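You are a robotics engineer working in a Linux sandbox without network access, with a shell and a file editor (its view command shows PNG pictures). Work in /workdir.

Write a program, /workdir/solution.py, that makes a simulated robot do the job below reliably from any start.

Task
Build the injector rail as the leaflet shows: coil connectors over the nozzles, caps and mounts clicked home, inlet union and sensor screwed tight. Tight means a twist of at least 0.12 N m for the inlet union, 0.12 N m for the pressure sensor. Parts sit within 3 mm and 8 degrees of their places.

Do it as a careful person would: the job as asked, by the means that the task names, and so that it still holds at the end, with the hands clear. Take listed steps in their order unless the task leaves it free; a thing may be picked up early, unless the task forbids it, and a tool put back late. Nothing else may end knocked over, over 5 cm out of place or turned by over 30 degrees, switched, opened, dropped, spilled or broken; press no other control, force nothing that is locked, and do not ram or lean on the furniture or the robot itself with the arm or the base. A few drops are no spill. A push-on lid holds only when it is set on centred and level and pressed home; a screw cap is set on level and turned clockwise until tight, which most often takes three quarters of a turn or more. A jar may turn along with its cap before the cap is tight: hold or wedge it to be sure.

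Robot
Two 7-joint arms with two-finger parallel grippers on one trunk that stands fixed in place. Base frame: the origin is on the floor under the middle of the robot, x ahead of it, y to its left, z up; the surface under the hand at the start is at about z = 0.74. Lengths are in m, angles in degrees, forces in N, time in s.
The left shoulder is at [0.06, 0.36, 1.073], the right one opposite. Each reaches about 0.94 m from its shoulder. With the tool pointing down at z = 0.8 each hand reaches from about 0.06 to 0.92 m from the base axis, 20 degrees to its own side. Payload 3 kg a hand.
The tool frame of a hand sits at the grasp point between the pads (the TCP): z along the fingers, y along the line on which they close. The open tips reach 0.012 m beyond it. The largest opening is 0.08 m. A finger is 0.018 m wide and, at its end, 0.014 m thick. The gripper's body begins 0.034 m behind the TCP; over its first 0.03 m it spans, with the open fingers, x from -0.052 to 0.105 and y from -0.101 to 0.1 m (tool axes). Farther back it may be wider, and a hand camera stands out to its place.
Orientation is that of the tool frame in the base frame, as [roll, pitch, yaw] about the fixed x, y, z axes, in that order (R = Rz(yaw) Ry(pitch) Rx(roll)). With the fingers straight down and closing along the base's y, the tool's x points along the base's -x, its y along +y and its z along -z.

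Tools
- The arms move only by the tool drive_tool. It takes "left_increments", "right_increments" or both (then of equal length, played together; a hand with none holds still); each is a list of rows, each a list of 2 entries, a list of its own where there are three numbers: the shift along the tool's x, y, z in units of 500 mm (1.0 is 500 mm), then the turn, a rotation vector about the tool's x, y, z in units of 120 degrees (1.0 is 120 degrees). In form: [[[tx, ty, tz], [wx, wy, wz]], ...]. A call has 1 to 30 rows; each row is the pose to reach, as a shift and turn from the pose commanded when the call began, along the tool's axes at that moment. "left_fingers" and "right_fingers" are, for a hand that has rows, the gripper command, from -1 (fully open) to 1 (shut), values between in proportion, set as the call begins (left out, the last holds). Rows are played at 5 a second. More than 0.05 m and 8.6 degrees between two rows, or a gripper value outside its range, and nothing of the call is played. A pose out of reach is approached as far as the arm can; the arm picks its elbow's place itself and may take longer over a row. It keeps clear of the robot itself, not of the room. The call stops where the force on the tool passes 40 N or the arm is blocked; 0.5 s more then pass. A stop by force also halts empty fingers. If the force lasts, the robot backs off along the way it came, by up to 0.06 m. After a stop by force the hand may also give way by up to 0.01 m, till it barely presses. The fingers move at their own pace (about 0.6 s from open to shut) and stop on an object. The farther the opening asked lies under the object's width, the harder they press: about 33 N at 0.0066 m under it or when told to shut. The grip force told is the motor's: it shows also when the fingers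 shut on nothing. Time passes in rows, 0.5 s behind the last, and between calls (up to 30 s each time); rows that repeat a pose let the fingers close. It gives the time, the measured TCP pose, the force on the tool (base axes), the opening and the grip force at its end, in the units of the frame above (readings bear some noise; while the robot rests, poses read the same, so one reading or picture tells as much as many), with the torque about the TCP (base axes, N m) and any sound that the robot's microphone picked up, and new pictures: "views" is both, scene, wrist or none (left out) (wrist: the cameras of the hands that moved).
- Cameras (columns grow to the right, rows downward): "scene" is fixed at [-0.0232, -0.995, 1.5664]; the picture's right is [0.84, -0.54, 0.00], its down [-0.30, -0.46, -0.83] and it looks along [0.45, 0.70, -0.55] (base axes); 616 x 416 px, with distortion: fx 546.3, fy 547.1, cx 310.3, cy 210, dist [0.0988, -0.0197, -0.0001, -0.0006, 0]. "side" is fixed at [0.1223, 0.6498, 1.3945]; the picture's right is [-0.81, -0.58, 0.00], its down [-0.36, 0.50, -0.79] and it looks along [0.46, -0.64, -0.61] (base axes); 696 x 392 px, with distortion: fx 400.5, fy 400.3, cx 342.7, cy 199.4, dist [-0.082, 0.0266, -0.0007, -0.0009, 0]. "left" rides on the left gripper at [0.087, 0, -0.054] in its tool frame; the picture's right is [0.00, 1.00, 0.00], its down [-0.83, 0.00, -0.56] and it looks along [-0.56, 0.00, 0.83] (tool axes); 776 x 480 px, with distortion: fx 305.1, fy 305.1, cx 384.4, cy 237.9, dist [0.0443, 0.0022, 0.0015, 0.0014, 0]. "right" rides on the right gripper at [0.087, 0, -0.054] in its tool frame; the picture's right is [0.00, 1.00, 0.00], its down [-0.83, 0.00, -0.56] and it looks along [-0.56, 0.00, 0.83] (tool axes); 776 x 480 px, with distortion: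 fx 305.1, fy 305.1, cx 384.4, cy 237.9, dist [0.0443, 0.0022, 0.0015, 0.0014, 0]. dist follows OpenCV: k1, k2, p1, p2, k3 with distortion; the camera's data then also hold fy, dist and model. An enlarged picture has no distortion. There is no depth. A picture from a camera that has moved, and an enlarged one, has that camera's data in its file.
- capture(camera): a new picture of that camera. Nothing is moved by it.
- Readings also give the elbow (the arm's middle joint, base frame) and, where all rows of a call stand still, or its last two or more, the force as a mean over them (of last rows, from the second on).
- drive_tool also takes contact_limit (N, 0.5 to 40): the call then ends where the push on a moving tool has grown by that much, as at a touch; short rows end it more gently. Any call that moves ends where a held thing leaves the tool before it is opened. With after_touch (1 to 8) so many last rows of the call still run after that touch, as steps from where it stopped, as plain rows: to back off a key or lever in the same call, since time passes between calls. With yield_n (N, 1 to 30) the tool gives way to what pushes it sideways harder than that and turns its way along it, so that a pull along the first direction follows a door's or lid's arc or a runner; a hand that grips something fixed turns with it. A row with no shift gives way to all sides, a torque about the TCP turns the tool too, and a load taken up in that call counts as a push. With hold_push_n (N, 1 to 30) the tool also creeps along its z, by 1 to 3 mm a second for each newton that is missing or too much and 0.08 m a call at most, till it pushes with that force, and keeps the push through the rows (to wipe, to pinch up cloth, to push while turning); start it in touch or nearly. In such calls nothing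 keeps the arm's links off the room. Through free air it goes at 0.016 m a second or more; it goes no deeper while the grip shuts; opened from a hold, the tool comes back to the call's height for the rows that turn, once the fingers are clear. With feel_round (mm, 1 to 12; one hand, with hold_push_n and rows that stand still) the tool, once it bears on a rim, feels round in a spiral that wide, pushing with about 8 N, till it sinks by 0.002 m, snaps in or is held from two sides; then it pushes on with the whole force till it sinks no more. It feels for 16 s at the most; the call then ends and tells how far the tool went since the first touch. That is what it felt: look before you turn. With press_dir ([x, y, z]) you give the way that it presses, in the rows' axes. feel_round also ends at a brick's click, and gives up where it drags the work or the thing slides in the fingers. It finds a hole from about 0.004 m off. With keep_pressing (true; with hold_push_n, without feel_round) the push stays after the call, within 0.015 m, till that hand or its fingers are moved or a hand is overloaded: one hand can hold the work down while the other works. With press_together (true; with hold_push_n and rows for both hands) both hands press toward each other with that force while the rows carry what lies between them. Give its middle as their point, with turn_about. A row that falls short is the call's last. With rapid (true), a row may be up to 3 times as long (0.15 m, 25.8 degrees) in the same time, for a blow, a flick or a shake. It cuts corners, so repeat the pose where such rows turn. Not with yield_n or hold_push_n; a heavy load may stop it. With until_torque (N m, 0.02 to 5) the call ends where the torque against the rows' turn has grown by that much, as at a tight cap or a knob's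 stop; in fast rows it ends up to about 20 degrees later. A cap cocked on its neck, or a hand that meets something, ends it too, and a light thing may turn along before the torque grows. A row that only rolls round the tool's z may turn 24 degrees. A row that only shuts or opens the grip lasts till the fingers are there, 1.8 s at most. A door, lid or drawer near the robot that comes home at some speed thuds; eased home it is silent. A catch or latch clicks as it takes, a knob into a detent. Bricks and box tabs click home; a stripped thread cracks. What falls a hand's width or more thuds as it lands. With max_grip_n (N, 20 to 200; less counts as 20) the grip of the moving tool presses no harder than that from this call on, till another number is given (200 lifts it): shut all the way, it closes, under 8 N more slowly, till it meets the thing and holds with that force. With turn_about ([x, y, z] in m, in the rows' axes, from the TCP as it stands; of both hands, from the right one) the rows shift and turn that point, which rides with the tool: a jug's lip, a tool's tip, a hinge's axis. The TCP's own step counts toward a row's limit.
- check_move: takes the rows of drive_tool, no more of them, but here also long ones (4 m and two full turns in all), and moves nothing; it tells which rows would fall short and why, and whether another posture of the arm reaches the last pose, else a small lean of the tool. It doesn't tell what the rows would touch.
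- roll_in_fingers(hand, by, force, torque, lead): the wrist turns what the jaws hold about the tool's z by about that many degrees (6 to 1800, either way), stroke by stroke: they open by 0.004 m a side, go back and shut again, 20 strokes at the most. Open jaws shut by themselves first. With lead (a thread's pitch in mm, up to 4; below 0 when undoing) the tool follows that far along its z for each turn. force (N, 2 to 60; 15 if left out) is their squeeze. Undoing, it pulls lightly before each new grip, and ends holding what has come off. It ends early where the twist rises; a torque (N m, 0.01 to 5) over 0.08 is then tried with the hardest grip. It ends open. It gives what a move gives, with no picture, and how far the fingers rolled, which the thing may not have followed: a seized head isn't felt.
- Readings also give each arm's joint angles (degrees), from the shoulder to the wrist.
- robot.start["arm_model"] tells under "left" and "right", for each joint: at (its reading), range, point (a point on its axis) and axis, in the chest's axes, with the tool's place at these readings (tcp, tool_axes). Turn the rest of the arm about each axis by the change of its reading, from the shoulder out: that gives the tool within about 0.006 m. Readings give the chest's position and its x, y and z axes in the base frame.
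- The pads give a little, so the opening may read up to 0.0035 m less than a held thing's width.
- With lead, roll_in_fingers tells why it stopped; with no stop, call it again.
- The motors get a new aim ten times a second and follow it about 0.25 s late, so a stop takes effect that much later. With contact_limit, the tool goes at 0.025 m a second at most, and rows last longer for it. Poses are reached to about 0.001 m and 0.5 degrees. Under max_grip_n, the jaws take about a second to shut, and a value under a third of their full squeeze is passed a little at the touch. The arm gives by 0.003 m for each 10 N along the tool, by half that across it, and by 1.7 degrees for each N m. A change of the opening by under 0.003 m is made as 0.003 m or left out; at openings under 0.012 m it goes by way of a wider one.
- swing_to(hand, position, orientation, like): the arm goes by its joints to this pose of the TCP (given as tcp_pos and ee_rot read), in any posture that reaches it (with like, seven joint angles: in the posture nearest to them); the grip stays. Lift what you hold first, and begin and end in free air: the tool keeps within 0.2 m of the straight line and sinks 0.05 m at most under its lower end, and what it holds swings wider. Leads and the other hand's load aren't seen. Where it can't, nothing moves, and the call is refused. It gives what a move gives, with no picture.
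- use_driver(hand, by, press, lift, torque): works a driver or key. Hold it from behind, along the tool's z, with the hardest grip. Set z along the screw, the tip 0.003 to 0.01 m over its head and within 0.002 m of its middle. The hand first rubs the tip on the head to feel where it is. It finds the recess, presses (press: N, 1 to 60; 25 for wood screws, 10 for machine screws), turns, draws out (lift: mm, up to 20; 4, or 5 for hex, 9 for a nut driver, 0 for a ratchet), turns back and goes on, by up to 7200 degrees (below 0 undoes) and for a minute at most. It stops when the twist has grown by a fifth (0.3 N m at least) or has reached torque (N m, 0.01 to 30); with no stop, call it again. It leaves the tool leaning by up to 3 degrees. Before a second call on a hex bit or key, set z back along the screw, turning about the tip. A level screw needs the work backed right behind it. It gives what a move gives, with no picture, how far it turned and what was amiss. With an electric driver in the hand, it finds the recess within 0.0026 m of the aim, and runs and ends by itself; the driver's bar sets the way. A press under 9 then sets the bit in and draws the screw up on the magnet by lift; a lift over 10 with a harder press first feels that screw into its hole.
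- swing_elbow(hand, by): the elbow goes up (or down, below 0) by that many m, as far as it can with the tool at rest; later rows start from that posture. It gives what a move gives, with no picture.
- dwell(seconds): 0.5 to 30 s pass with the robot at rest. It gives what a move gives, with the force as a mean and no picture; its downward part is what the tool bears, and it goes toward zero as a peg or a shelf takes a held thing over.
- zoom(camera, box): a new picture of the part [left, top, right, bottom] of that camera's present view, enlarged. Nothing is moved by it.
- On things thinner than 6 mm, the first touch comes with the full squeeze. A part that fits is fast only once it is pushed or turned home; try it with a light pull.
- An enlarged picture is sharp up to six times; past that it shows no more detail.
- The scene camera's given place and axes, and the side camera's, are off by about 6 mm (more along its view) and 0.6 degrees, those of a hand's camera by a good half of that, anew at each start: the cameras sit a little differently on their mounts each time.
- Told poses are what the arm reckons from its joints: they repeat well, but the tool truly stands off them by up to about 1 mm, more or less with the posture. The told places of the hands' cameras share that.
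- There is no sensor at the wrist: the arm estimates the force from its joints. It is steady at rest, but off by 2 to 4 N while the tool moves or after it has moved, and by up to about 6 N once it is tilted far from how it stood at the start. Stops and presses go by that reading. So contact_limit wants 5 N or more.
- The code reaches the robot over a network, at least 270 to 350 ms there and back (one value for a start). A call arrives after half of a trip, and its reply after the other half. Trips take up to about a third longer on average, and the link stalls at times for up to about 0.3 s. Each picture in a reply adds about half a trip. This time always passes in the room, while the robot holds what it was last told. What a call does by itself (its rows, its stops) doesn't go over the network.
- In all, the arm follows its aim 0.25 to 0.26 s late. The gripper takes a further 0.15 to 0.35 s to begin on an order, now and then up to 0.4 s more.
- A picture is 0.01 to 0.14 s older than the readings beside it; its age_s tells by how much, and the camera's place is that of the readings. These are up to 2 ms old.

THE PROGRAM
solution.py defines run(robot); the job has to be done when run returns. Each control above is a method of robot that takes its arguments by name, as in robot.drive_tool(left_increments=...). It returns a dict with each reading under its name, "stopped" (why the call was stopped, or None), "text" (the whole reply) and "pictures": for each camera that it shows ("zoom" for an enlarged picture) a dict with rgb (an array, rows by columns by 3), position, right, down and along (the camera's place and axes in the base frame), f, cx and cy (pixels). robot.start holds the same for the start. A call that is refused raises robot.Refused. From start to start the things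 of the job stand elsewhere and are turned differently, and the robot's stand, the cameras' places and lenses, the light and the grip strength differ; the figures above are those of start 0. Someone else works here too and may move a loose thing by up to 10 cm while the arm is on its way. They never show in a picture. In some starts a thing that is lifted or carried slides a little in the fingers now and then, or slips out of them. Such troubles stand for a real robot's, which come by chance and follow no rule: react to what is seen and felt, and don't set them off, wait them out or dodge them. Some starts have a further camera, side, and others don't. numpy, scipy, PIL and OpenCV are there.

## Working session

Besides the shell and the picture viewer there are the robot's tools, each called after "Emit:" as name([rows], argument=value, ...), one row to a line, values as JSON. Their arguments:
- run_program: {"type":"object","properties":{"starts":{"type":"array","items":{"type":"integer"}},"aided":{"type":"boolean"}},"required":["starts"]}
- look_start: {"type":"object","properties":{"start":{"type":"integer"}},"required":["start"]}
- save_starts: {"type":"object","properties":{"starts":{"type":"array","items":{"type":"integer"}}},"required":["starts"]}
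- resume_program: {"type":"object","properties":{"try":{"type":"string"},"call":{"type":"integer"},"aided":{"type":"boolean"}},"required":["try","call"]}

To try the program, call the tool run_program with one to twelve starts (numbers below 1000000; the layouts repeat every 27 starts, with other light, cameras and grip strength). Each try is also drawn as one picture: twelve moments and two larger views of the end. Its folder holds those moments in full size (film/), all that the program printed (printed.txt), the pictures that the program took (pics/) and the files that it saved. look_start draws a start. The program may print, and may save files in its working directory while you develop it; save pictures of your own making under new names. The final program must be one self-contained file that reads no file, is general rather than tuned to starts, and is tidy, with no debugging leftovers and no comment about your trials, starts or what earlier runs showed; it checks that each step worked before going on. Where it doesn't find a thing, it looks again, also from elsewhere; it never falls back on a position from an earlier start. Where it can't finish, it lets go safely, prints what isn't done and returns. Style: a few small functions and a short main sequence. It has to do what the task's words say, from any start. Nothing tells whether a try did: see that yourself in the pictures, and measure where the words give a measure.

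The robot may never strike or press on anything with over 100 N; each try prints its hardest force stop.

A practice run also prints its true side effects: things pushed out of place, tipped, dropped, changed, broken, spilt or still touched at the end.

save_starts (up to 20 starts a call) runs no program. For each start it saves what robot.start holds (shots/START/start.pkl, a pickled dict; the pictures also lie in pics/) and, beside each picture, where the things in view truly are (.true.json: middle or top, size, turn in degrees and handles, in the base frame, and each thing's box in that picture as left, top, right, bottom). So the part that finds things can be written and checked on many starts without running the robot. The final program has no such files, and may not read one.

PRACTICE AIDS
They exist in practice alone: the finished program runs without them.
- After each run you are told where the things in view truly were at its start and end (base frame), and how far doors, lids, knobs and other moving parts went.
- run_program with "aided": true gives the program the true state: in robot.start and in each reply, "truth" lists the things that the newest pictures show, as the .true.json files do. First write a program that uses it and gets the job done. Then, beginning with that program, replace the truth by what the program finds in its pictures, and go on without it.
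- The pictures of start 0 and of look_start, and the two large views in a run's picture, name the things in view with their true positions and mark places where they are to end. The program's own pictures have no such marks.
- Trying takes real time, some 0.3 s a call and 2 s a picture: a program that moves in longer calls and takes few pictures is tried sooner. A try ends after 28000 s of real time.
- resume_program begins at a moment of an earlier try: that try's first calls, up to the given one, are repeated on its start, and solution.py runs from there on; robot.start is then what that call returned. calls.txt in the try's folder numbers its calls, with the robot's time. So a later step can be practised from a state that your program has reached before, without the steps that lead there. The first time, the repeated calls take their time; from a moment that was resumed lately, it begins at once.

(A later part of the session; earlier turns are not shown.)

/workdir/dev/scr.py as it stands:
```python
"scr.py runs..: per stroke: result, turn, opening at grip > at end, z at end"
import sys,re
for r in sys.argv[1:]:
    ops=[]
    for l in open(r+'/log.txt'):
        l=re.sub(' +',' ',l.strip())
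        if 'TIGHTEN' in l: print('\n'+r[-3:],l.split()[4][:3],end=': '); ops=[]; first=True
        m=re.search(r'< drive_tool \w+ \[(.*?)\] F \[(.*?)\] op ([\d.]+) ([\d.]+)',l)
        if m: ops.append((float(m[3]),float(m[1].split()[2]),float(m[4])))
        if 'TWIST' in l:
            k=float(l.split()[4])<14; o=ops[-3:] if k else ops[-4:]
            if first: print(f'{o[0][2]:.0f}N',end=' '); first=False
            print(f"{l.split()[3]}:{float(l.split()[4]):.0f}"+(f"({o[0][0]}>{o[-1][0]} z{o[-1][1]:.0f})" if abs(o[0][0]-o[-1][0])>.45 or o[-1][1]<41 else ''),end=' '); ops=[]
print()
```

```bash
cd /workdir/dev; ls ../runs | tail -5; python scr.py ../runs/042_* 2>&1 | tail -80; cat build.sh; wc -l src/*
```

```text
042_start355
042_start356
042_start357
042_start358
042_start359

348 inl: 26N 0:15 0:15 0:15 0:15 0:15(21.6>19.3 z41) 0:15 0:15 0:4 0:15 0:15 3:13(19.3>20.2 z42) 
348 pre: 26N 0:15 0:15 0:15 0:15 0:15 0:15 0:10 0:15 0:6 0:6 0:8 1:3 1:2 0:15 0:4 0:15 
348 pre: 26N 0:4 0:12 0:4 0:14 0:11 0:15 0:15 0:15 0:12 1:2 
349 inl: 39N 0:15 0:15 0:15 0:15 0:15 0:15 0:12 1:0 1:1 1:0 
349 pre: 39N 0:15 0:15 0:15 0:15 0:15 0:15 0:15 0:15 1:3 0:4 1:0 1:1 
350 inl: 37N 0:15(21.1>18.9 z45) 0:15 0:15 0:15 0:15 0:15 0:15 0:14 0:14 3:15(19.2>20.8 z41) 
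350 pre: 37N 0:15 0:15 0:15 0:15 0:15 0:13 0:5 0:9 0:7 0:5 1:1 1:0 1:1 
351 inl: 42N 0:15 0:15 0:15 0:15 0:15 0:15 0:15 0:12 1:0 1:0 1:1 
351 pre: 42N 0:15 0:15 0:15 0:15 0:15 0:14 0:10 1:0 1:1 1:1 
352 inl: 24N 0:15 0:15 0:15(21.8>19.4 z41) 0:15 0:15 0:15 1:3 0:4 0:11 0:10 1:1 3:15(19.4>21.3 z41) 
352 pre: 23N 0:15 0:15 0:15 0:15 0:7 0:5 0:15 0:14 0:8 0:4 1:1 0:15 0:8 0:10 0:5 0:7 
352 pre: 23N 0:10 0:14 0:6 1:1 1:2 
353 inl: 31N 0:15(20.9>19.0 z42) 0:15 0:15 0:15 0:15 0:15 0:15 0:12 1:2 3:15(19.4>21.3 z40) 
353 pre: 31N 0:15 0:15 0:15 0:15 0:15 0:15 0:7 0:4 1:3 1:2 0:13 1:1 
354 inl: 29N 0:15(21.2>19.3 z42) 0:15 0:15 0:15 0:15 0:15 0:15 0:14 0:12 1:1 3:15(19.3>21.2 z40) 
354 pre: 29N 0:15 0:15 0:15 0:15 0:15 0:15 0:15 0:9 1:0 1:0 0:15 0:6 0:15 1:2 
355 inl: 32N 0:15(20.8>19.1 z43) 0:15 0:15 0:15 1:3 0:15 0:15 0:15 0:13(19.2>19.7 z42) 3:15(19.7>21.5 z40) 
355 pre: 32N 0:15 0:15 0:15 0:15 0:14 0:14 0:6 0:13 0:5 0:4 0:4 1:3 1:2 1:1 
356 inl: 32N 0:15(21.1>19.2 z42) 0:15 0:15 0:15 0:15 0:15 0:15 0:8 0:7 3:15(19.2>20.1 z40) 
356 pre: 32N 0:15 0:15 0:15 0:15 0:15 0:15 0:13 0:10 0:6 1:2 1:2 1:2 
357 inl: 44N 0:15(21.2>19.1 z42) 0:15 0:4 0:15 0:15 0:5 0:15 0:15 0:9 0:9 1:0 1:1 1:0 
357 pre: 44N 0:15 0:15 0:15 0:15 0:15 0:14 0:4 1:2 0:15 0:4 0:15 1:1 1:1 
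358 inl: 40N 0:15 0:15(21.5>19.0 z42) 0:15 0:15 0:15 0:15 0:15 0:12 1:0 1:0 1:0 
358 pre: 41N 0:15 0:15 0:15 0:15 0:15 0:14 0:14 1:1 1:1 1:1 
359 inl: 41N 0:15 0:15 0:15 0:15 0:15 0:15(21.5>19.1 z42) 0:14 0:13 1:0 1:1 1:1 
359 pre: 42N 0:15 0:15 0:15 0:15 0:15 0:15 0:14 1:0 1:1 1:0 
#!/bin/bash
# build.sh            -> dev/sol.py only
# build.sh dev [code] -> solution.py with logging (+ extra code line)
# build.sh final      -> clean solution.py
cd /workdir/dev; cat src/[a-y]_*.py > sol.py
if [ "$1" = dev ]; then cat sol.py src/z_dev.py > ../solution.py; echo "$2" >> ../solution.py; fi
if [ "$1" = final ]; then cp sol.py ../solution.py; fi
  178 src/a_geometry.py
  141 src/b_shapes.py
  298 src/c_vision.py
  231 src/d_arm.py
  211 src/e_bench.py
  246 src/f_plan.py
  436 src/g_steps.py
   90 src/z_dev.py
 1831 total
```

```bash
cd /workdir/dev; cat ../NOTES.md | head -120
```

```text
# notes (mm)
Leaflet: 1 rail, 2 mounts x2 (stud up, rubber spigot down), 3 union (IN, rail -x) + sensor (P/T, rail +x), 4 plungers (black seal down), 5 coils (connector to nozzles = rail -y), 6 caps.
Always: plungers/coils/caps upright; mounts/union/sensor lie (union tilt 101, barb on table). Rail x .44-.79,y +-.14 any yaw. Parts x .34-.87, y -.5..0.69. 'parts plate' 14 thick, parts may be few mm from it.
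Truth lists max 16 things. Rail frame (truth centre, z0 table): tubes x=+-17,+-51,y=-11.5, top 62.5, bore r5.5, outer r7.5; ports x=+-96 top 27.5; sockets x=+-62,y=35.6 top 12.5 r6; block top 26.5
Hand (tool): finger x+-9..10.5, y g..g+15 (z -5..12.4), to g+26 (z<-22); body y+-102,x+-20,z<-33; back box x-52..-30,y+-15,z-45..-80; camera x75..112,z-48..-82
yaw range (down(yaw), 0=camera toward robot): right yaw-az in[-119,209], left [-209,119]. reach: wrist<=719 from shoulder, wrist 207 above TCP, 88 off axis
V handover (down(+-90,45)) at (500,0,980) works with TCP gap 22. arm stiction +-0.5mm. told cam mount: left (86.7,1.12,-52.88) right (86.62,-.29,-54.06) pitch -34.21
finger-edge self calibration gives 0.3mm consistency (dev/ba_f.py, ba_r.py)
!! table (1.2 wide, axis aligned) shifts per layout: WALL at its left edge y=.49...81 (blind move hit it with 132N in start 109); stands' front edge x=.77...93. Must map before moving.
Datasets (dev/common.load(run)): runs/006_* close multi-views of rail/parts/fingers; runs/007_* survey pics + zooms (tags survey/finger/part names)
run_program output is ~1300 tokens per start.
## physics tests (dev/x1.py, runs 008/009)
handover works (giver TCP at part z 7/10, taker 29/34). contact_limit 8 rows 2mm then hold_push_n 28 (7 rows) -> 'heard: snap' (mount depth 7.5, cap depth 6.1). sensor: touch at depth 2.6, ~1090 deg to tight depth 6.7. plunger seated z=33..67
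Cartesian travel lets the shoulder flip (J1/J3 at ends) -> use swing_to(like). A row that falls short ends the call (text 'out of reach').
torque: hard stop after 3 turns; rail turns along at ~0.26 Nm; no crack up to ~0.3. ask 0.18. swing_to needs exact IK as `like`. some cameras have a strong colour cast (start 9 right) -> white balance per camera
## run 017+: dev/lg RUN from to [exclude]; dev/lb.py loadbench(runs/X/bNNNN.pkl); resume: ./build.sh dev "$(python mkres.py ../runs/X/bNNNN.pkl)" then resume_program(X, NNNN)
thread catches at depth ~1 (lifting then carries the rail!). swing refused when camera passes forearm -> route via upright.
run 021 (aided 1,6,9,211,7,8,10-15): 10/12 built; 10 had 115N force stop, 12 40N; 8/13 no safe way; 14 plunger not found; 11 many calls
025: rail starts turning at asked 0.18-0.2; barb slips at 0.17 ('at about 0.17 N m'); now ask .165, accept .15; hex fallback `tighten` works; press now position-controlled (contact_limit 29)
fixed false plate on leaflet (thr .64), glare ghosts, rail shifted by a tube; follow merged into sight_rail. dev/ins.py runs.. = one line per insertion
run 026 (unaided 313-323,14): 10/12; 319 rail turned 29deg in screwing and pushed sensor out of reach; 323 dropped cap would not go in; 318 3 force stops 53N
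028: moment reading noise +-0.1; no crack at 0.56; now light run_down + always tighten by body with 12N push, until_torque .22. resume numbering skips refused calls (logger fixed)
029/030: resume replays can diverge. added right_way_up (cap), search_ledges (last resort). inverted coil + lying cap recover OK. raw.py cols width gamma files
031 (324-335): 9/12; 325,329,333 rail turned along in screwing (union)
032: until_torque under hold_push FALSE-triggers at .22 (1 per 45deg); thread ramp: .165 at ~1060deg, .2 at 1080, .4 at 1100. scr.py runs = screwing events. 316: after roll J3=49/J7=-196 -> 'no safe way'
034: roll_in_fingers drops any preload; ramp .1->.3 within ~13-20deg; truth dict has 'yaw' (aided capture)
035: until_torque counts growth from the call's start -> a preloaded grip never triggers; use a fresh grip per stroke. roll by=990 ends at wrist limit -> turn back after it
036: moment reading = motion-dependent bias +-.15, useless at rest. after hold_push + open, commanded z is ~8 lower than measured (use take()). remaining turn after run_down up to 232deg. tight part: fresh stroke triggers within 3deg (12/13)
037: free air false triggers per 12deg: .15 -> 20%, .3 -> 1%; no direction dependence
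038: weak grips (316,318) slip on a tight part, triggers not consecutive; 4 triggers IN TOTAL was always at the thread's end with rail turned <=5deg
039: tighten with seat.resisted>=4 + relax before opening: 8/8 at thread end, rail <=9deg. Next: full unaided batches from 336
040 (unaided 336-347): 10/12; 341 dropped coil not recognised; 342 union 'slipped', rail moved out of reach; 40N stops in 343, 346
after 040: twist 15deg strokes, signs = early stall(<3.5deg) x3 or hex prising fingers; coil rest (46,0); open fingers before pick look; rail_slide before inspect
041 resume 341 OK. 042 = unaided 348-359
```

```bash
cd /workdir/dev; cat src/a_geometry.py src/b_shapes.py
```

```text
"""Builds the injector rail: mounts, union and sensor, plungers, coils, caps.

Things are found by fitting their shapes to the hand cameras' pictures. A part that lies on
its side is stood up by passing it from one hand to the other.
Lengths are in mm and angles in degrees; a pose is a 4 x 4 matrix.
"""
import itertools
import re
from contextlib import suppress
from copy import copy
from dataclasses import dataclass
from functools import cache, cached_property
from operator import itemgetter

import cv2
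import numpy as np
from numpy.linalg import inv, norm
from scipy import ndimage
from scipy.spatial import ConvexHull
from scipy.spatial.transform import Rotation

X, Y, Z = np.eye(3)
first = itemgetter(0)
TABLE = 740.0


class Setback(Exception):
    """A step did not work."""


class Refusal(Setback):
    """The robot would not do a step; nothing moved."""


# ---------------------------------------------------------------- geometry

def pose(shift=(0, 0, 0), turn=(0, 0, 0)):
    matrix = np.eye(4)
    matrix[:3, :3] = cv2.Rodrigues(np.radians(np.array(turn, float)))[0]
    matrix[:3, 3] = shift
    return matrix


def place(matrix):
    return matrix[:3, 3].copy()


def axis(matrix, index=2):
    return matrix[:3, index].copy()


def rotvec(matrix):
    return Rotation.from_matrix(matrix[:3, :3]).as_rotvec(degrees=True)


def apply(matrix, points):
    return np.asarray(points) @ matrix[:3, :3].T + matrix[:3, 3]


def moved(matrix, shift=(0, 0, 0), turn=(0, 0, 0)):
    """The pose shifted, and turned about its own origin, along the outer axes."""
    return pose(place(matrix) + shift, turn) @ pose(-place(matrix)) @ matrix


def unit(vectors):
    return vectors / (norm(vectors, axis=-1, keepdims=True) + 1e-12)


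def angle(a, b):
    return np.degrees(np.arccos(np.clip(unit(a) @ unit(b), -1, 1)))


def bearing(vector):
    return np.degrees(np.arctan2(vector[1], vector[0]))


def wrap(degrees):
    return (degrees + 180) % 360 - 180


def near(a, b, distance, degrees=181):
    return norm(place(a) - place(b)) < distance and norm(rotvec(inv(a) @ b)) < degrees


def ramp(values, zero, one):
    return np.clip((values - zero) / (one - zero), 0, 1)


def box(xs, ys, zs):
    return np.array(list(itertools.product(xs, ys, zs)), float)


def lathe(*profile, at=(0, 0), sides=32):
    """Corners of a convex turned piece, from its (height, radius) profile."""
    turns = np.arange(sides) * 2 * np.pi / sides
    return np.array([(at[0] + r * np.cos(t), at[1] + r * np.sin(t), z)
                     for z, r in profile for t in turns])


def edge_samples(hull, step):
    """Rows of point, direction and the normals of the two faces, along a convex piece's edges."""
    rows = []
    for face, others in enumerate(hull.neighbors):
        for corner, other in enumerate(others):
            normals = hull.equations[[face, other], :3]
            if other > face and normals[0] @ normals[1] < 0.9999:
                a, b = hull.points[np.delete(hull.simplices[face], corner)]
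                count = max(1, round(norm(b - a) / step))
                rows += [[a + (b - a) * (k + 0.5) / count, unit(b - a), *normals]
                         for k in range(count)]
    return rows


def skin_samples(hull, step):
    """Rows of point and normal, spread over a convex piece's faces."""
    triangles = hull.points[hull.simplices]
    sides = triangles[:, 1:] - triangles[:, :1]
    area = np.cumsum(norm(np.cross(sides[:, 0], sides[:, 1]), axis=1)) / 2
    faces = np.searchsorted(area, np.arange(step ** 2 / 2, area[-1], step ** 2))
    shares = np.random.default_rng(0).dirichlet([1, 1, 1], len(faces))
    return np.stack([np.einsum("ij,ijk->ik", shares, triangles[faces]),
                     hull.equations[faces, :3]], axis=1)


def bounds(hull):
    """The planes of a convex piece's faces and of the box round it."""
    sides = np.column_stack([np.vstack([np.eye(3), -np.eye(3)]),
                             np.concatenate([-hull.max_bound, hull.min_bound])])
    return np.unique(np.vstack([hull.equations, sides]).round(4), axis=0)


class Shape:
    """A body made of convex pieces, each given as (colour, corners)."""

    def __init__(self, *pieces, step=1.5):
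        hulls = [ConvexHull(corners) for _, corners in pieces]
        skins = [skin_samples(hull, 2 * step) for hull in hulls]
        self.step = step
        self.pieces = [corners for _, corners in pieces]
        self.planes = [bounds(hull) for hull in hulls]
        self.edges = np.array([row for hull in hulls for row in edge_samples(hull, step)])
        self.skin = np.vstack(skins)
        self.colours = np.repeat([colour for colour, _ in pieces], [len(s) for s in skins])
        self.corners = np.vstack(self.pieces)
        points = np.vstack([self.corners, self.edges[:, 0], self.skin[:, 0]])
        self.cloud = points[np.unique(points // (2 * step), axis=0, return_index=True)[1]]
        self.length = self.corners[:, 2].max()
        self.middle = (self.corners.min(0) + self.corners.max(0)) / 2
        self.radius = norm(self.corners - self.middle, axis=1).max()

    def hides(self, points, eye, skin=0.9):
        """Which points lie behind or inside the body, as seen from the eye."""
        hidden = np.zeros(len(points), bool)
        for planes in self.planes:
            near = points @ planes[:, :3].T + planes[:, 3] + skin
            far = planes[:, :3] @ eye + planes[:, 3] + skin
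            cut = near / (near - far + 1e-9)
            enter = np.where(near > far, cut, 0).max(1, initial=0)
            hidden |= enter < np.where(near < far, cut, 1).min(1, initial=1)
        return hidden

    def outline(self, eye):
        """Points, directions and weights of the edges in sight; creases count less than rims."""
        facing = np.einsum("ijk,ik->ij", self.edges[:, 2:], eye - self.edges[:, 0]) > 0
        sharp = np.einsum("ij,ij->i", self.edges[:, 2], self.edges[:, 3]) < 0.9
        weights = np.where(facing.all(1), 0.5 * sharp, facing.any(1))
        seen = np.flatnonzero(weights)
        seen = seen[~self.hides(self.edges[seen, 0], eye)]
        return self.edges[seen, 0], self.edges[seen, 1], weights[seen]

    def face(self, eye, count=120):
        """Points, colours and apparent sizes of some patches of the surface in sight."""
        sizes = np.einsum("ij,ij->i", self.skin[:, 1], unit(eye - self.skin[:, 0]))
        seen = np.flatnonzero(sizes > 0.3)
        seen = seen[::1 + len(seen) // count]
        seen = seen[~self.hides(self.skin[seen, 0], eye)]
        return self.skin[seen, 0], self.colours[seen], sizes[seen]


# ---------------------------------------------------------------- the things of the job

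@dataclass(eq=False)
class Kind:
    """A sort of thing. Its z axis runs from its foot to its top, as it sits when fitted."""

    name: str
    shape: Shape
    rests: tuple = ((0, 0),)    # tilts and rolls in which it can rest on the table
    colour: str = ""            # a colour that gives it away
    sides: int = 0              # how often its look repeats round its axis; 0 if it is round
    top: float = 0              # height on it of the grasp point when held from above,
    flank: float = 0            # and when held across; only slender parts are handed over like that
    spots: tuple = ()           # its places on the rail
    mouth: float = 0            # height on the rail where its foot goes in,
    home: float = 0             # and where its foot ends up
    drop: float = 0             # how far it is left to slide home by itself
    joint: str = "loose"
    ledges: tuple = ()          # places on it where a dropped part may come to rest


@dataclass(eq=False)
class Thing:
    kind: Kind
    at: np.ndarray
    score: float = 1            # how well it matched the picture in which it was found
    level: float = TABLE        # the height of what it rests on

    @property
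    def middle(self):
        return apply(self.at, self.kind.shape.middle)

    @property
    def tilt(self):
        return angle(axis(self.at), Z)

    @property
    def lies(self):
        return 35 < self.tilt < 135

    @property
    def cloud(self):
        return apply(self.at, self.kind.shape.cloud)

    def distance(self, at):
        """How far any point of it would move at most if it took another pose."""
        return norm(apply(at - self.at, self.kind.shape.corners), axis=1).max()


@dataclass(eq=False)
class Seat:
    kind: Kind
    spot: tuple
    filled: bool = False
    spun: bool = False
    signs: int = 0              # that the part in it is tight
    fastened: bool = False
    checked: bool = False

    @property
    def mouth(self):
        return *self.spot, self.kind.mouth


def disc(height, radius, at=(0, 0)):
    return lathe((height - 0.1, 0), (height, radius), at=at)


TUBES = [(x, -11.5) for x in (-51, -17, 17, 51)]
PORTS = [(-96, -11.5), (96, -11.5)]
SOCKETS = [(-62, 35.6), (62, 35.6)]

RAIL = Kind("rail", Shape(
    ("grey", box((-111.8, 111.8), (-33.2, 50.3), (0, 2.3))),
    ("grey", box((-75.2, 75.2), (-28.1, 5.1), (2.3, 26.2))),
    *[("grey", box((75.2 * end, 109.3 * end), (-28, 5), (2.3, 18.4))) for end in (-1, 1)],
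    *[("steel", lathe((26.2, 7.5), (62, 7.5), at=at)) for at in TUBES],
    *[("black", disc(61.8, 5.5, at)) for at in TUBES],
    *[("grey", lathe((18.4, 10.9), (27.3, 10.9), at=at)) for at in PORTS],
    *[("black", disc(26.5, 5.5, at)) for at in PORTS],
    *[("grey", lathe((2.3, 10.8), (12, 10.8), at=at)) for at in SOCKETS],
    *[("steel", disc(11.2, 6.05, at)) for at in SOCKETS],
    *[("brass", apply(pose((x, -28, 11.5), 90 * X), lathe((0, 3), (22.5, 2.7), sides=16)))
      for x, _ in TUBES],
    step=3), sides=1,
    ledges=(*box(range(-90, 91, 36), [28], [2.3]), *box(range(-68, 69, 34), [-11.5], [26.2])))
PLATE = Kind("parts plate", Shape(
    ("grey", box((-87, 87), (-51, 51), (0, 14))),
    *[("black", disc(14, 5.7, (x, y))) for x in (-63, -21, 21, 63) for y in (-28, 28)],
    step=3), sides=2, ledges=box(range(-60, 61, 40), (-24, 24), [14]))
MOUNT = Kind("rubber mount", Shape(
    ("black", lathe((0, 4.2), (1.2, 5.4), (8, 5.4))),
    ("black", lathe((8, 9.2), (8.8, 10), (23, 10))),
    ("steel", lathe((23, 10), (24.5, 10))),
    ("steel", lathe((24.5, 2.8), (35.7, 2.8), (36.5, 2), sides=16))),
    rests=((90, 0), (0, 0)), top=29, flank=6.5, spots=SOCKETS, mouth=12, home=4.8, joint="click")
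UNION = Kind("inlet union", Shape(
    ("brass", lathe((0, 4.4), (0.7, 5.1), (6.8, 5.1))),
    ("brass", lathe((6.8, 10.8), (7.7, 11.5), (17, 11.5), (17.9, 10.8), sides=6)),
    ("brass", lathe((17.9, 5.1), (24.8, 5.1))),
    *[("brass", lathe((z, 6), (z + 5.1, 4.9))) for z in (24.8, 29.9, 34.9)],
    ("black", disc(40, 3.7))),
    rests=((100.5, 30), (100.5, 10), (100.5, 50), (90, 0), (90, 30), (0, 0)), colour="brass",
    sides=6, top=33, flank=10, spots=PORTS[:1], mouth=27.3, home=21, joint="screw")
SENSOR = Kind("pressure sensor", Shape(
    ("brass", lathe((0, 4.2), (1, 5.1), (7, 5.1))),
    ("blue", lathe((7, 11), (7.5, 11.5), (25.5, 11.5), (27, 10))),
    ("black", lathe((27, 7.4), (38, 7.4), (39, 6.4)))),
    rests=((90, 0), (0, 0)), colour="blue",
    top=33, flank=10, spots=PORTS[1:], mouth=27.3, home=21, joint="screw")
PLUNGER = Kind("plunger", Shape(
    ("black", lathe((0, 4.3), (1, 4.9), (2.5, 4.9))),
    ("steel", lathe((2.5, 5), (33.2, 5), (34, 4.2)))),
    rests=((0, 0), (90, 0)), top=31, flank=8, spots=TUBES, mouth=62, home=33, drop=16)
COIL = Kind("coil", Shape(
    ("red", lathe((0, 12.6), (0.4, 13), (27.4, 13), (28, 12.4))),
    ("red", disc(28, 8)), ("red", disc(0.1, 8)),
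    ("steel", box((-8.5, 8.5), (12.5, 14.3), (0, 28))),
    ("black", box((-8.7, 8.7), (-25.7, -11), (13.4, 26.7)))),
    rests=((0, 0), (180, 0), (46, 0), *[(90, roll) for roll in (0, 80, 108, 180, 252, 280)]), colour="red",
    sides=1, top=26, spots=TUBES, mouth=62, home=26.2)
CAP = Kind("cap", Shape(
    ("black", lathe((0, 10.6), (0.4, 11), (14.8, 11), (16, 9.8))), ("black", disc(0.1, 8))),
    rests=((0, 0), (180, 0), (90, 0)),
    top=17, spots=TUBES, mouth=62, home=55.6, joint="click")
LEAFLET = (MOUNT, UNION, SENSOR, PLUNGER, COIL, CAP)


def grounded(kind, at, level=TABLE):
    """The pose lowered or raised until the thing rests at that level."""
    return moved(at, (level - apply(at, kind.shape.corners)[:, 2].min()) * Z)


def resting(kind, rest, point, level=TABLE):
    """Poses, in all headings, of a thing that rests with its middle over a point."""
    tilt, roll = rest
    at = pose(turn=tilt * X) @ pose(turn=roll * Z) @ pose(-kind.shape.middle)
    headings = np.arange(0, 360 / (1 if tilt else kind.sides or 360), 15 if kind.spots else 5)
    return [pose(point * (1, 1, 0), heading * Z) @ grounded(kind, at, level) for heading in headings]
```

```bash
cd /workdir/dev; cat src/c_vision.py
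```

```text
# ---------------------------------------------------------------- fitting shapes to pictures

WOOD = np.float32([165, 140, 105])
CLIPPED = 244
FLAT = (2, 2, 0.7, 0.2, 0.2, 2)    # the slack of a large thing that lies flat on the table


def gradients(rgb, blur):
    """The colour gradient's structure tensor (xx, xy, yy) at each pixel."""
    dy, dx = np.gradient(cv2.GaussianBlur(rgb, (0, 0), blur), axis=(0, 1))
    return np.dstack([(dx * dx).sum(2), (dx * dy).sum(2), (dy * dy).sum(2)])


def edge_power(tensor, nx, ny):
    """The squared gradient along a direction, where it mainly runs that way."""
    along = tensor[..., 0] * nx * nx + 2 * tensor[..., 1] * nx * ny + tensor[..., 2] * ny * ny
    return np.maximum(along - 4 * (tensor[..., 0] + tensor[..., 2] - along), 0)


def tints(rgb):
    """Redness, yellowness and lightness; shade changes only the last."""
    return np.log(rgb + 8) @ np.float32([[1, 0, 1 / 3], [-1, 1, 1 / 3], [0, -1, 1 / 3]])


def wood_around(tint, width):
    """The tint of the table's wood near each pixel, followed gradually into glare and shade."""
    sparse = tint[::4, ::4]
    wood = np.broadcast_to(tints(WOOD), sparse.shape)
    window = (int(width / 4) + 1,) * 2
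    for limits in (0.09, 0.09, 0.6), (0.05, 0.06, 0.4), (0.04, 0.05, 0.4):
        wooden = np.float32((abs(sparse - wood) < limits).all(2))
        wood = ((cv2.blur(sparse * wooden[..., None], window) + 0.03 * wood)
                / (cv2.blur(wooden, window) + 0.03)[..., None])
    return cv2.resize(wood, tint.shape[1::-1])


def white_balance(rgb):
    """Gains that give the table, which fills most of this picture, the colour of wood."""
    red, yellow, _ = tints(np.float32(rgb)).transpose(2, 0, 1)
    usual = np.percentile(yellow[rgb[..., 1] < CLIPPED], 60)
    reds = red[(abs(yellow - usual) < 0.06) & (rgb[..., 0] < CLIPPED)]
    return WOOD / ((WOOD[1] + 8) * np.exp([np.median(reds if len(reds) else red), 0, -usual]) - 8)


def balanced(rgb, gains):
    """A picture without its camera's colour cast. Clipped red is filled in as for wood; glare is white."""
    levels = np.float32(rgb * gains)
    levels[..., 0] = np.maximum(levels[..., 0], (rgb[..., 0] > CLIPPED) * levels[..., 1] * WOOD[0] / WOOD[1])
    levels[(rgb[..., 1] > 248) & (levels[..., 2] > 215)] = 255
    return levels


class View:
    """A picture without distortion, and the pose of its camera."""

    def __init__(self, rgb, focal, centre, camera):
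        self.rgb, self.focal, self.centre, self.camera = rgb, focal, np.array(centre), camera
        self.eye = place(camera)
        self.size = np.array(rgb.shape[1::-1])
        self.screens = []

    def project(self, points):
        local = (points - self.eye) @ self.camera[:3, :3]
        return local[..., :2] / np.maximum(local[..., 2:], 1) * self.focal + self.centre

    def onto(self, pixels, point, normal=Z):
        """Where the pixels' rays meet a plane."""
        rays = (pixels - self.centre) / self.focal @ self.camera[:3, :2].T + axis(self.camera)
        return self.eye + rays * ((point - self.eye) @ normal / (rays @ normal))[..., None]

    def scale(self, point):
        return self.focal / max((point - self.eye) @ axis(self.camera), 50)

    def shows(self, points):
        """Which points are in the frame and not behind one of the screens (shape, pose)."""
        pixels = self.project(points)
        seen = ((pixels > 2) & (pixels < self.size - 3)).all(1)
        for shape, at in self.screens:
            seen &= ~shape.hides(apply(inv(at), points), apply(inv(at), self.eye), skin=-0.5)
        return seen

    def outline(self, shape, at):
        """Points, pixels, picture normals and weights of a shape's edges in sight."""
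        points, directions, weights = shape.outline(apply(inv(at), self.eye))
        points, directions = apply(at, points), directions @ at[:3, :3].T
        pixels = self.project(points)
        normals = unit(self.project(points + 0.1 * directions) - pixels)[:, ::-1] * [1, -1]
        seen = self.shows(points)
        return points[seen], pixels[seen], normals[seen], weights[seen]

    def silhouette(self, shape, at):
        mask = np.zeros(self.rgb.shape[:2], np.uint8)
        for corners in shape.pieces:
            pixels = self.project(apply(at, corners)).clip(-5000, 5000).round().astype(np.int32)
            cv2.fillConvexPoly(mask, cv2.convexHull(pixels), 1)
        return mask

    def clear(self, margin=0):
        """Which pixels show none of the screens, nor lie within so many pixels of one."""
        covered = np.any([self.silhouette(shape, at) for shape, at in self.screens], axis=0)
        return ~ndimage.maximum_filter(covered, 2 * margin + 1)

    def odd(self):
        """How much each pixel looks like an unknown thing: not bare table, and near a sharp edge."""
        clear = self.clear(4)
        edged = ndimage.maximum_filter((self.tensor[..., 0] + self.tensor[..., 2]) * clear, 15) > 120
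        return (1 - self.bare) * edged * clear

    def seen_from(self, frame):
        """The same view with all places given in another frame."""
        view = View(self.rgb, self.focal, self.centre, inv(frame) @ self.camera)
        view.screens = [(shape, inv(frame) @ at) for shape, at in self.screens]
        return view

    def shrunk(self, factor):
        rgb = cv2.resize(self.rgb, None, fx=factor, fy=factor, interpolation=cv2.INTER_AREA)
        view = View(rgb, self.focal * factor, (self.centre + 0.5) * factor - 0.5, self.camera)
        view.screens = self.screens
        return view

    @cached_property
    def tensor(self):
        return gradients(self.rgb, 1.2)

    @cached_property
    def bare(self):
        """How much each pixel looks like the table: its wood, or glare on it."""
        return np.maximum(self.colours["wood"], self.rgb[..., 1] > 235)

    @cached_property
    def colours(self):
        """How well each pixel matches each colour (0 to 1), judged against the wood near it."""
        tint = tints(cv2.GaussianBlur(self.rgb, (0, 0), 0.8))
        wood = wood_around(tint, 70 * self.focal / max(self.eye[2] - TABLE, 150))
        red, yellow, light = (tint - wood).transpose(2, 0, 1)
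        reddish = ramp(red - np.maximum(yellow, 0), 0.1, 0.3)
        blue = ramp(-red - yellow, 0.7, 0.95)
        brass = ramp(yellow, 0.08, 0.22) * (1 - reddish)
        plain = 1 - np.maximum.reduce([reddish, blue, brass])
        grey = ramp(-yellow / wood[..., 1], 0.25, 0.55) * plain
        return {"red": reddish, "blue": blue, "brass": brass, "grey": grey,
                "black": ramp(-light + 0.25 * grey, 0.45, 0.85) * plain,
                "steel": np.maximum(grey, ramp(-light, 0.15, 0.45) * plain),
                "wood": (abs(red) < 0.13) * plain * (1 - grey) * ramp(light, -0.5, -0.3)}


def search(view, shape, guesses, reach, normal=Z):
    """Slides each guessed pose along a plane to where edges and colours fit best; best first.

    reach is how far, or a pair: how far up and down the picture, and how far across it.
    """
    middle = apply(guesses[0], shape.middle)
    view = view.shrunk(min(1, 2.4 / shape.step / view.scale(middle)))
    span = (np.full(2, reach) * view.scale(middle)).astype(int) + 1
    tensor = gradients(view.rgb, 0.7)
    powers = [edge_power(tensor, np.cos(t), np.sin(t)) for t in np.arange(12) * np.pi / 12]
    layers = [cv2.blur(cv2.dilate(p / (p + 200), np.ones((2, 2))), (2, 2), anchor=(0, 0))
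              for p in powers] + list(view.colours.values())
    layers = np.pad(np.float32(layers), [(0, 0), *zip(span, span)], constant_values=0.2)
    windows = np.lib.stride_tricks.sliding_window_view(layers, 2 * span + 1, axis=(1, 2))
    layer_of = {colour: 12 + k for k, colour in enumerate(view.colours)}

    def votes(layer, pixels, weights):
        every = slice(None, None, 1 + len(pixels) // 200)
        columns, rows = pixels[every].round().astype(int).T
        return np.tensordot(np.float32(weights[every] / (weights[every].sum() + 1)),
                            windows[np.array(layer, int)[every], rows, columns], 1)

    found = []
    for guess in guesses:
        _, pixels, normals, weights = view.outline(shape, guess)
        score = 0.6 * votes(np.round(bearing(normals.T) / 15) % 12, pixels, weights)
        points, colours, sizes = shape.face(apply(inv(guess), view.eye))
        seen = view.shows(apply(guess, points))
        score += 0.4 * votes([layer_of[colour] for colour in colours[seen]],
                             view.project(apply(guess, points[seen])), sizes[seen])
        offset = (np.unravel_index(score.argmax(), score.shape) - span)[::-1]
        middle = apply(guess, shape.middle)
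        shift = view.onto(view.project(middle) + offset, middle, normal) - middle
        found.append((score.max(), moved(guess, shift)))
    return sorted(found, key=first, reverse=True)


def edge_peaks(view, shape, at, reach):
    """Per outline point: how it moves with the pose, and the picture's edges across it."""
    points, pixels, normals, weights = view.outline(shape, at)
    scale = view.scale(apply(at, shape.middle))
    offsets = np.linspace(-reach, reach, 41)
    if not len(points):
        return np.zeros((0, 6)), np.zeros((0, 39)), np.zeros((0, 39)), weights
    lines = np.float32(pixels[:, None] + normals[:, None] * offsets[:, None] * scale)
    tensor = cv2.remap(view.tensor, lines[..., 0], lines[..., 1], cv2.INTER_CUBIC)
    power = edge_power(tensor, normals[:, :1], normals[:, 1:])
    before, here, after = power[:, :-2], power[:, 1:-1], power[:, 2:]
    strengths = ((here > before) & (here >= after)) * here / (here + 12 + 0.1 * power.max(1)[:, None])
    between = np.clip((before - after) / (2 * (before - 2 * here + after) - 1e-6), -0.5, 0.5)
    pull = np.stack([((view.project(points + 0.01 * way) - pixels) * normals).sum(1)
                     for way in np.eye(3)], axis=1) / (0.01 * scale)
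    motion = np.hstack([pull, np.radians(np.cross(points - apply(at, shape.middle), pull))])
    return motion, offsets[1:-1] + between * reach / 20, strengths, weights


def refine(views, shape, start, slack, widths=(0.9, 0.55, 0.3, 0.2)):
    """Draws a pose onto the pictures' edges. Gives the share of edges that were met, and the pose.

    slack is how far it may well be off: three shifts and three turns, along the outer axes.
    """
    middle = apply(start, shape.middle)
    stiffness = np.diag(1 / np.square(slack, dtype=float))
    change, at = np.zeros(6), start
    for width in widths:
        width = max(width, 0.7 / views[0].scale(middle))
        motion, offsets, strengths, weights = (
            np.concatenate(column)
            for column in zip(*[edge_peaks(view, shape, at, 3.5 * width) for view in views]))
        step = np.zeros(6)
        for _ in range(12):
            votes = strengths * np.exp(-0.5 * ((offsets - (motion @ step)[:, None]) / width) ** 2)
            met = votes.sum(1)
            rows = motion.T * weights / (met + 0.15) / (8 * width ** 2)
            step = np.linalg.solve(rows * met @ motion + stiffness,
                                   rows @ (votes * offsets).sum(1) - stiffness @ change)
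        change += step
        at = pose(middle + change[:3], change[3:]) @ pose(-middle) @ start
    return np.minimum(met, 1) @ weights / (weights.sum() + 5), at


def colour_match(view, shape, at, only=None):
    points, colours, sizes = shape.face(apply(inv(at), view.eye))
    seen = view.shows(apply(at, points)) & (colours == (only or colours))
    pixels = view.project(apply(at, points[seen])).round().astype(int)
    matches = [view.colours[colour][row, column]
               for colour, (column, row) in zip(colours[seen], pixels)]
    return matches @ sizes[seen] / (sizes[seen].sum() + 0.5)


def polish(view, shape, at, slack):
    """The fit nearest to a pose, as (score from 0 to 1, pose)."""
    met, at = refine([view], shape, at, slack)
    return 0.65 * met + 0.35 * colour_match(view, shape, at), at


def fit(view, shape, guesses, reach, slack, normal=Z):
    """The best fit within reach of any of the guessed poses."""
    found = search(view, shape, guesses, reach, normal)
    for closer in (45, 8):
        if reach > closer + 15:
            again = [moved(at, turn=turn * normal) for _, at in found[:4] for turn in (-2, 0, 2)]
            found = search(view, shape, again, closer, normal)
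    return max((polish(view, shape, at, slack) for score, at in found[:4] if score > found[0][0] - 0.06),
               key=first)


def fit_held(view, held):
    """The best fit of a part that may have slid or turned between the fingers, in the tool frame."""
    shape, ray = held.kind.shape, unit(held.middle - view.eye)
    starts = [held.at]
    for turn in (0, -6, 6, -12, 12, -19, 19, -27, 27):
        guesses = [pose(depth * ray, turn * Y) @ held.at @ pose(turn=roll * Z) for depth in range(-8, 9, 2)
                   for roll in ((0, -20, 20) if held.kind is UNION else (0,))]
        starts += [at for _, at in search(view, shape, guesses, (8, 1), ray)[:3]]
    fits = [polish(view, shape, at, (2, 0.7, 2, 1, 4, 2)) for at in starts]
    return max(fits, key=lambda entry: entry[0] - 0.01 * min(held.distance(entry[1]), 5))


class Fingers:
    """Straight edges of the fully open fingers in the tool frame, to calibrate the camera by."""

    middle = np.zeros(3)
    lines = np.array([
        [(6.30, 41.51, 11.73), (6.75, 51.04, 11.64)], [(8.43, 54.39, 9.36), (8.75, 54.29, -4.81)],
        [(8.65, 55.44, -5.18), (10.20, 65.17, -22.01)], [(5.34, 40.08, 12.36), (2.27, 40.0, 12.41)],
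        [(-9.28, 48.19, -5.87), (-10.42, 56.40, -20.06)], [(8.62, 49.46, -5.83), (8.54, 49.51, 8.7)],
        [(-9.32, 39.79, -4.90), (-9.54, 47.36, -4.99)], [(-9.05, 40.1, -5.26), (-9.06, 40.0, 1.68)],
        [(8.64, 48.09, -5.57), (-8.8, 48.07, -5.6)], [(-3.27, 52.01, -23.08), (-10.79, 51.66, -23.55)]])

    def outline(self, eye):
        lines = np.vstack([self.lines, self.lines * (1, -1, 1)])
        points = np.linspace(lines[:, 0], lines[:, 1], 16)[1:-1]
        directions = np.broadcast_to(unit(lines[:, 1] - lines[:, 0]), points.shape)
        return points.reshape(-1, 3), directions.reshape(-1, 3), np.ones(points.size // 3)

    def find(self, views):
        """Where the fingers seem to stand in views taken in the tool frame: (score, pose)."""
        shifts = np.mgrid[-13:13:0.8, -10:10:0.8, -13:13:0.8].reshape(3, -1).T
        score = 0
        for view in views:
            view = view.shrunk(0.25)
            tensor = cv2.blur(view.tensor, (2, 2))
            points, _, normals, _ = view.outline(self, np.eye(4))
            for point, normal in zip(points[::3], normals[::3]):
                columns, rows = view.project(point + shifts).clip(0, view.size - 1).round().astype(int).T
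                power = edge_power(tensor[rows, columns], *normal)
                score = score + power / (power + 200)
        return refine(views, self, pose(shifts[score.argmax()]), (5, 5, 5, 0.5, 0.5, 0.5),
                      widths=(0.7, 0.4, 0.25, 0.12, 0.1))
```

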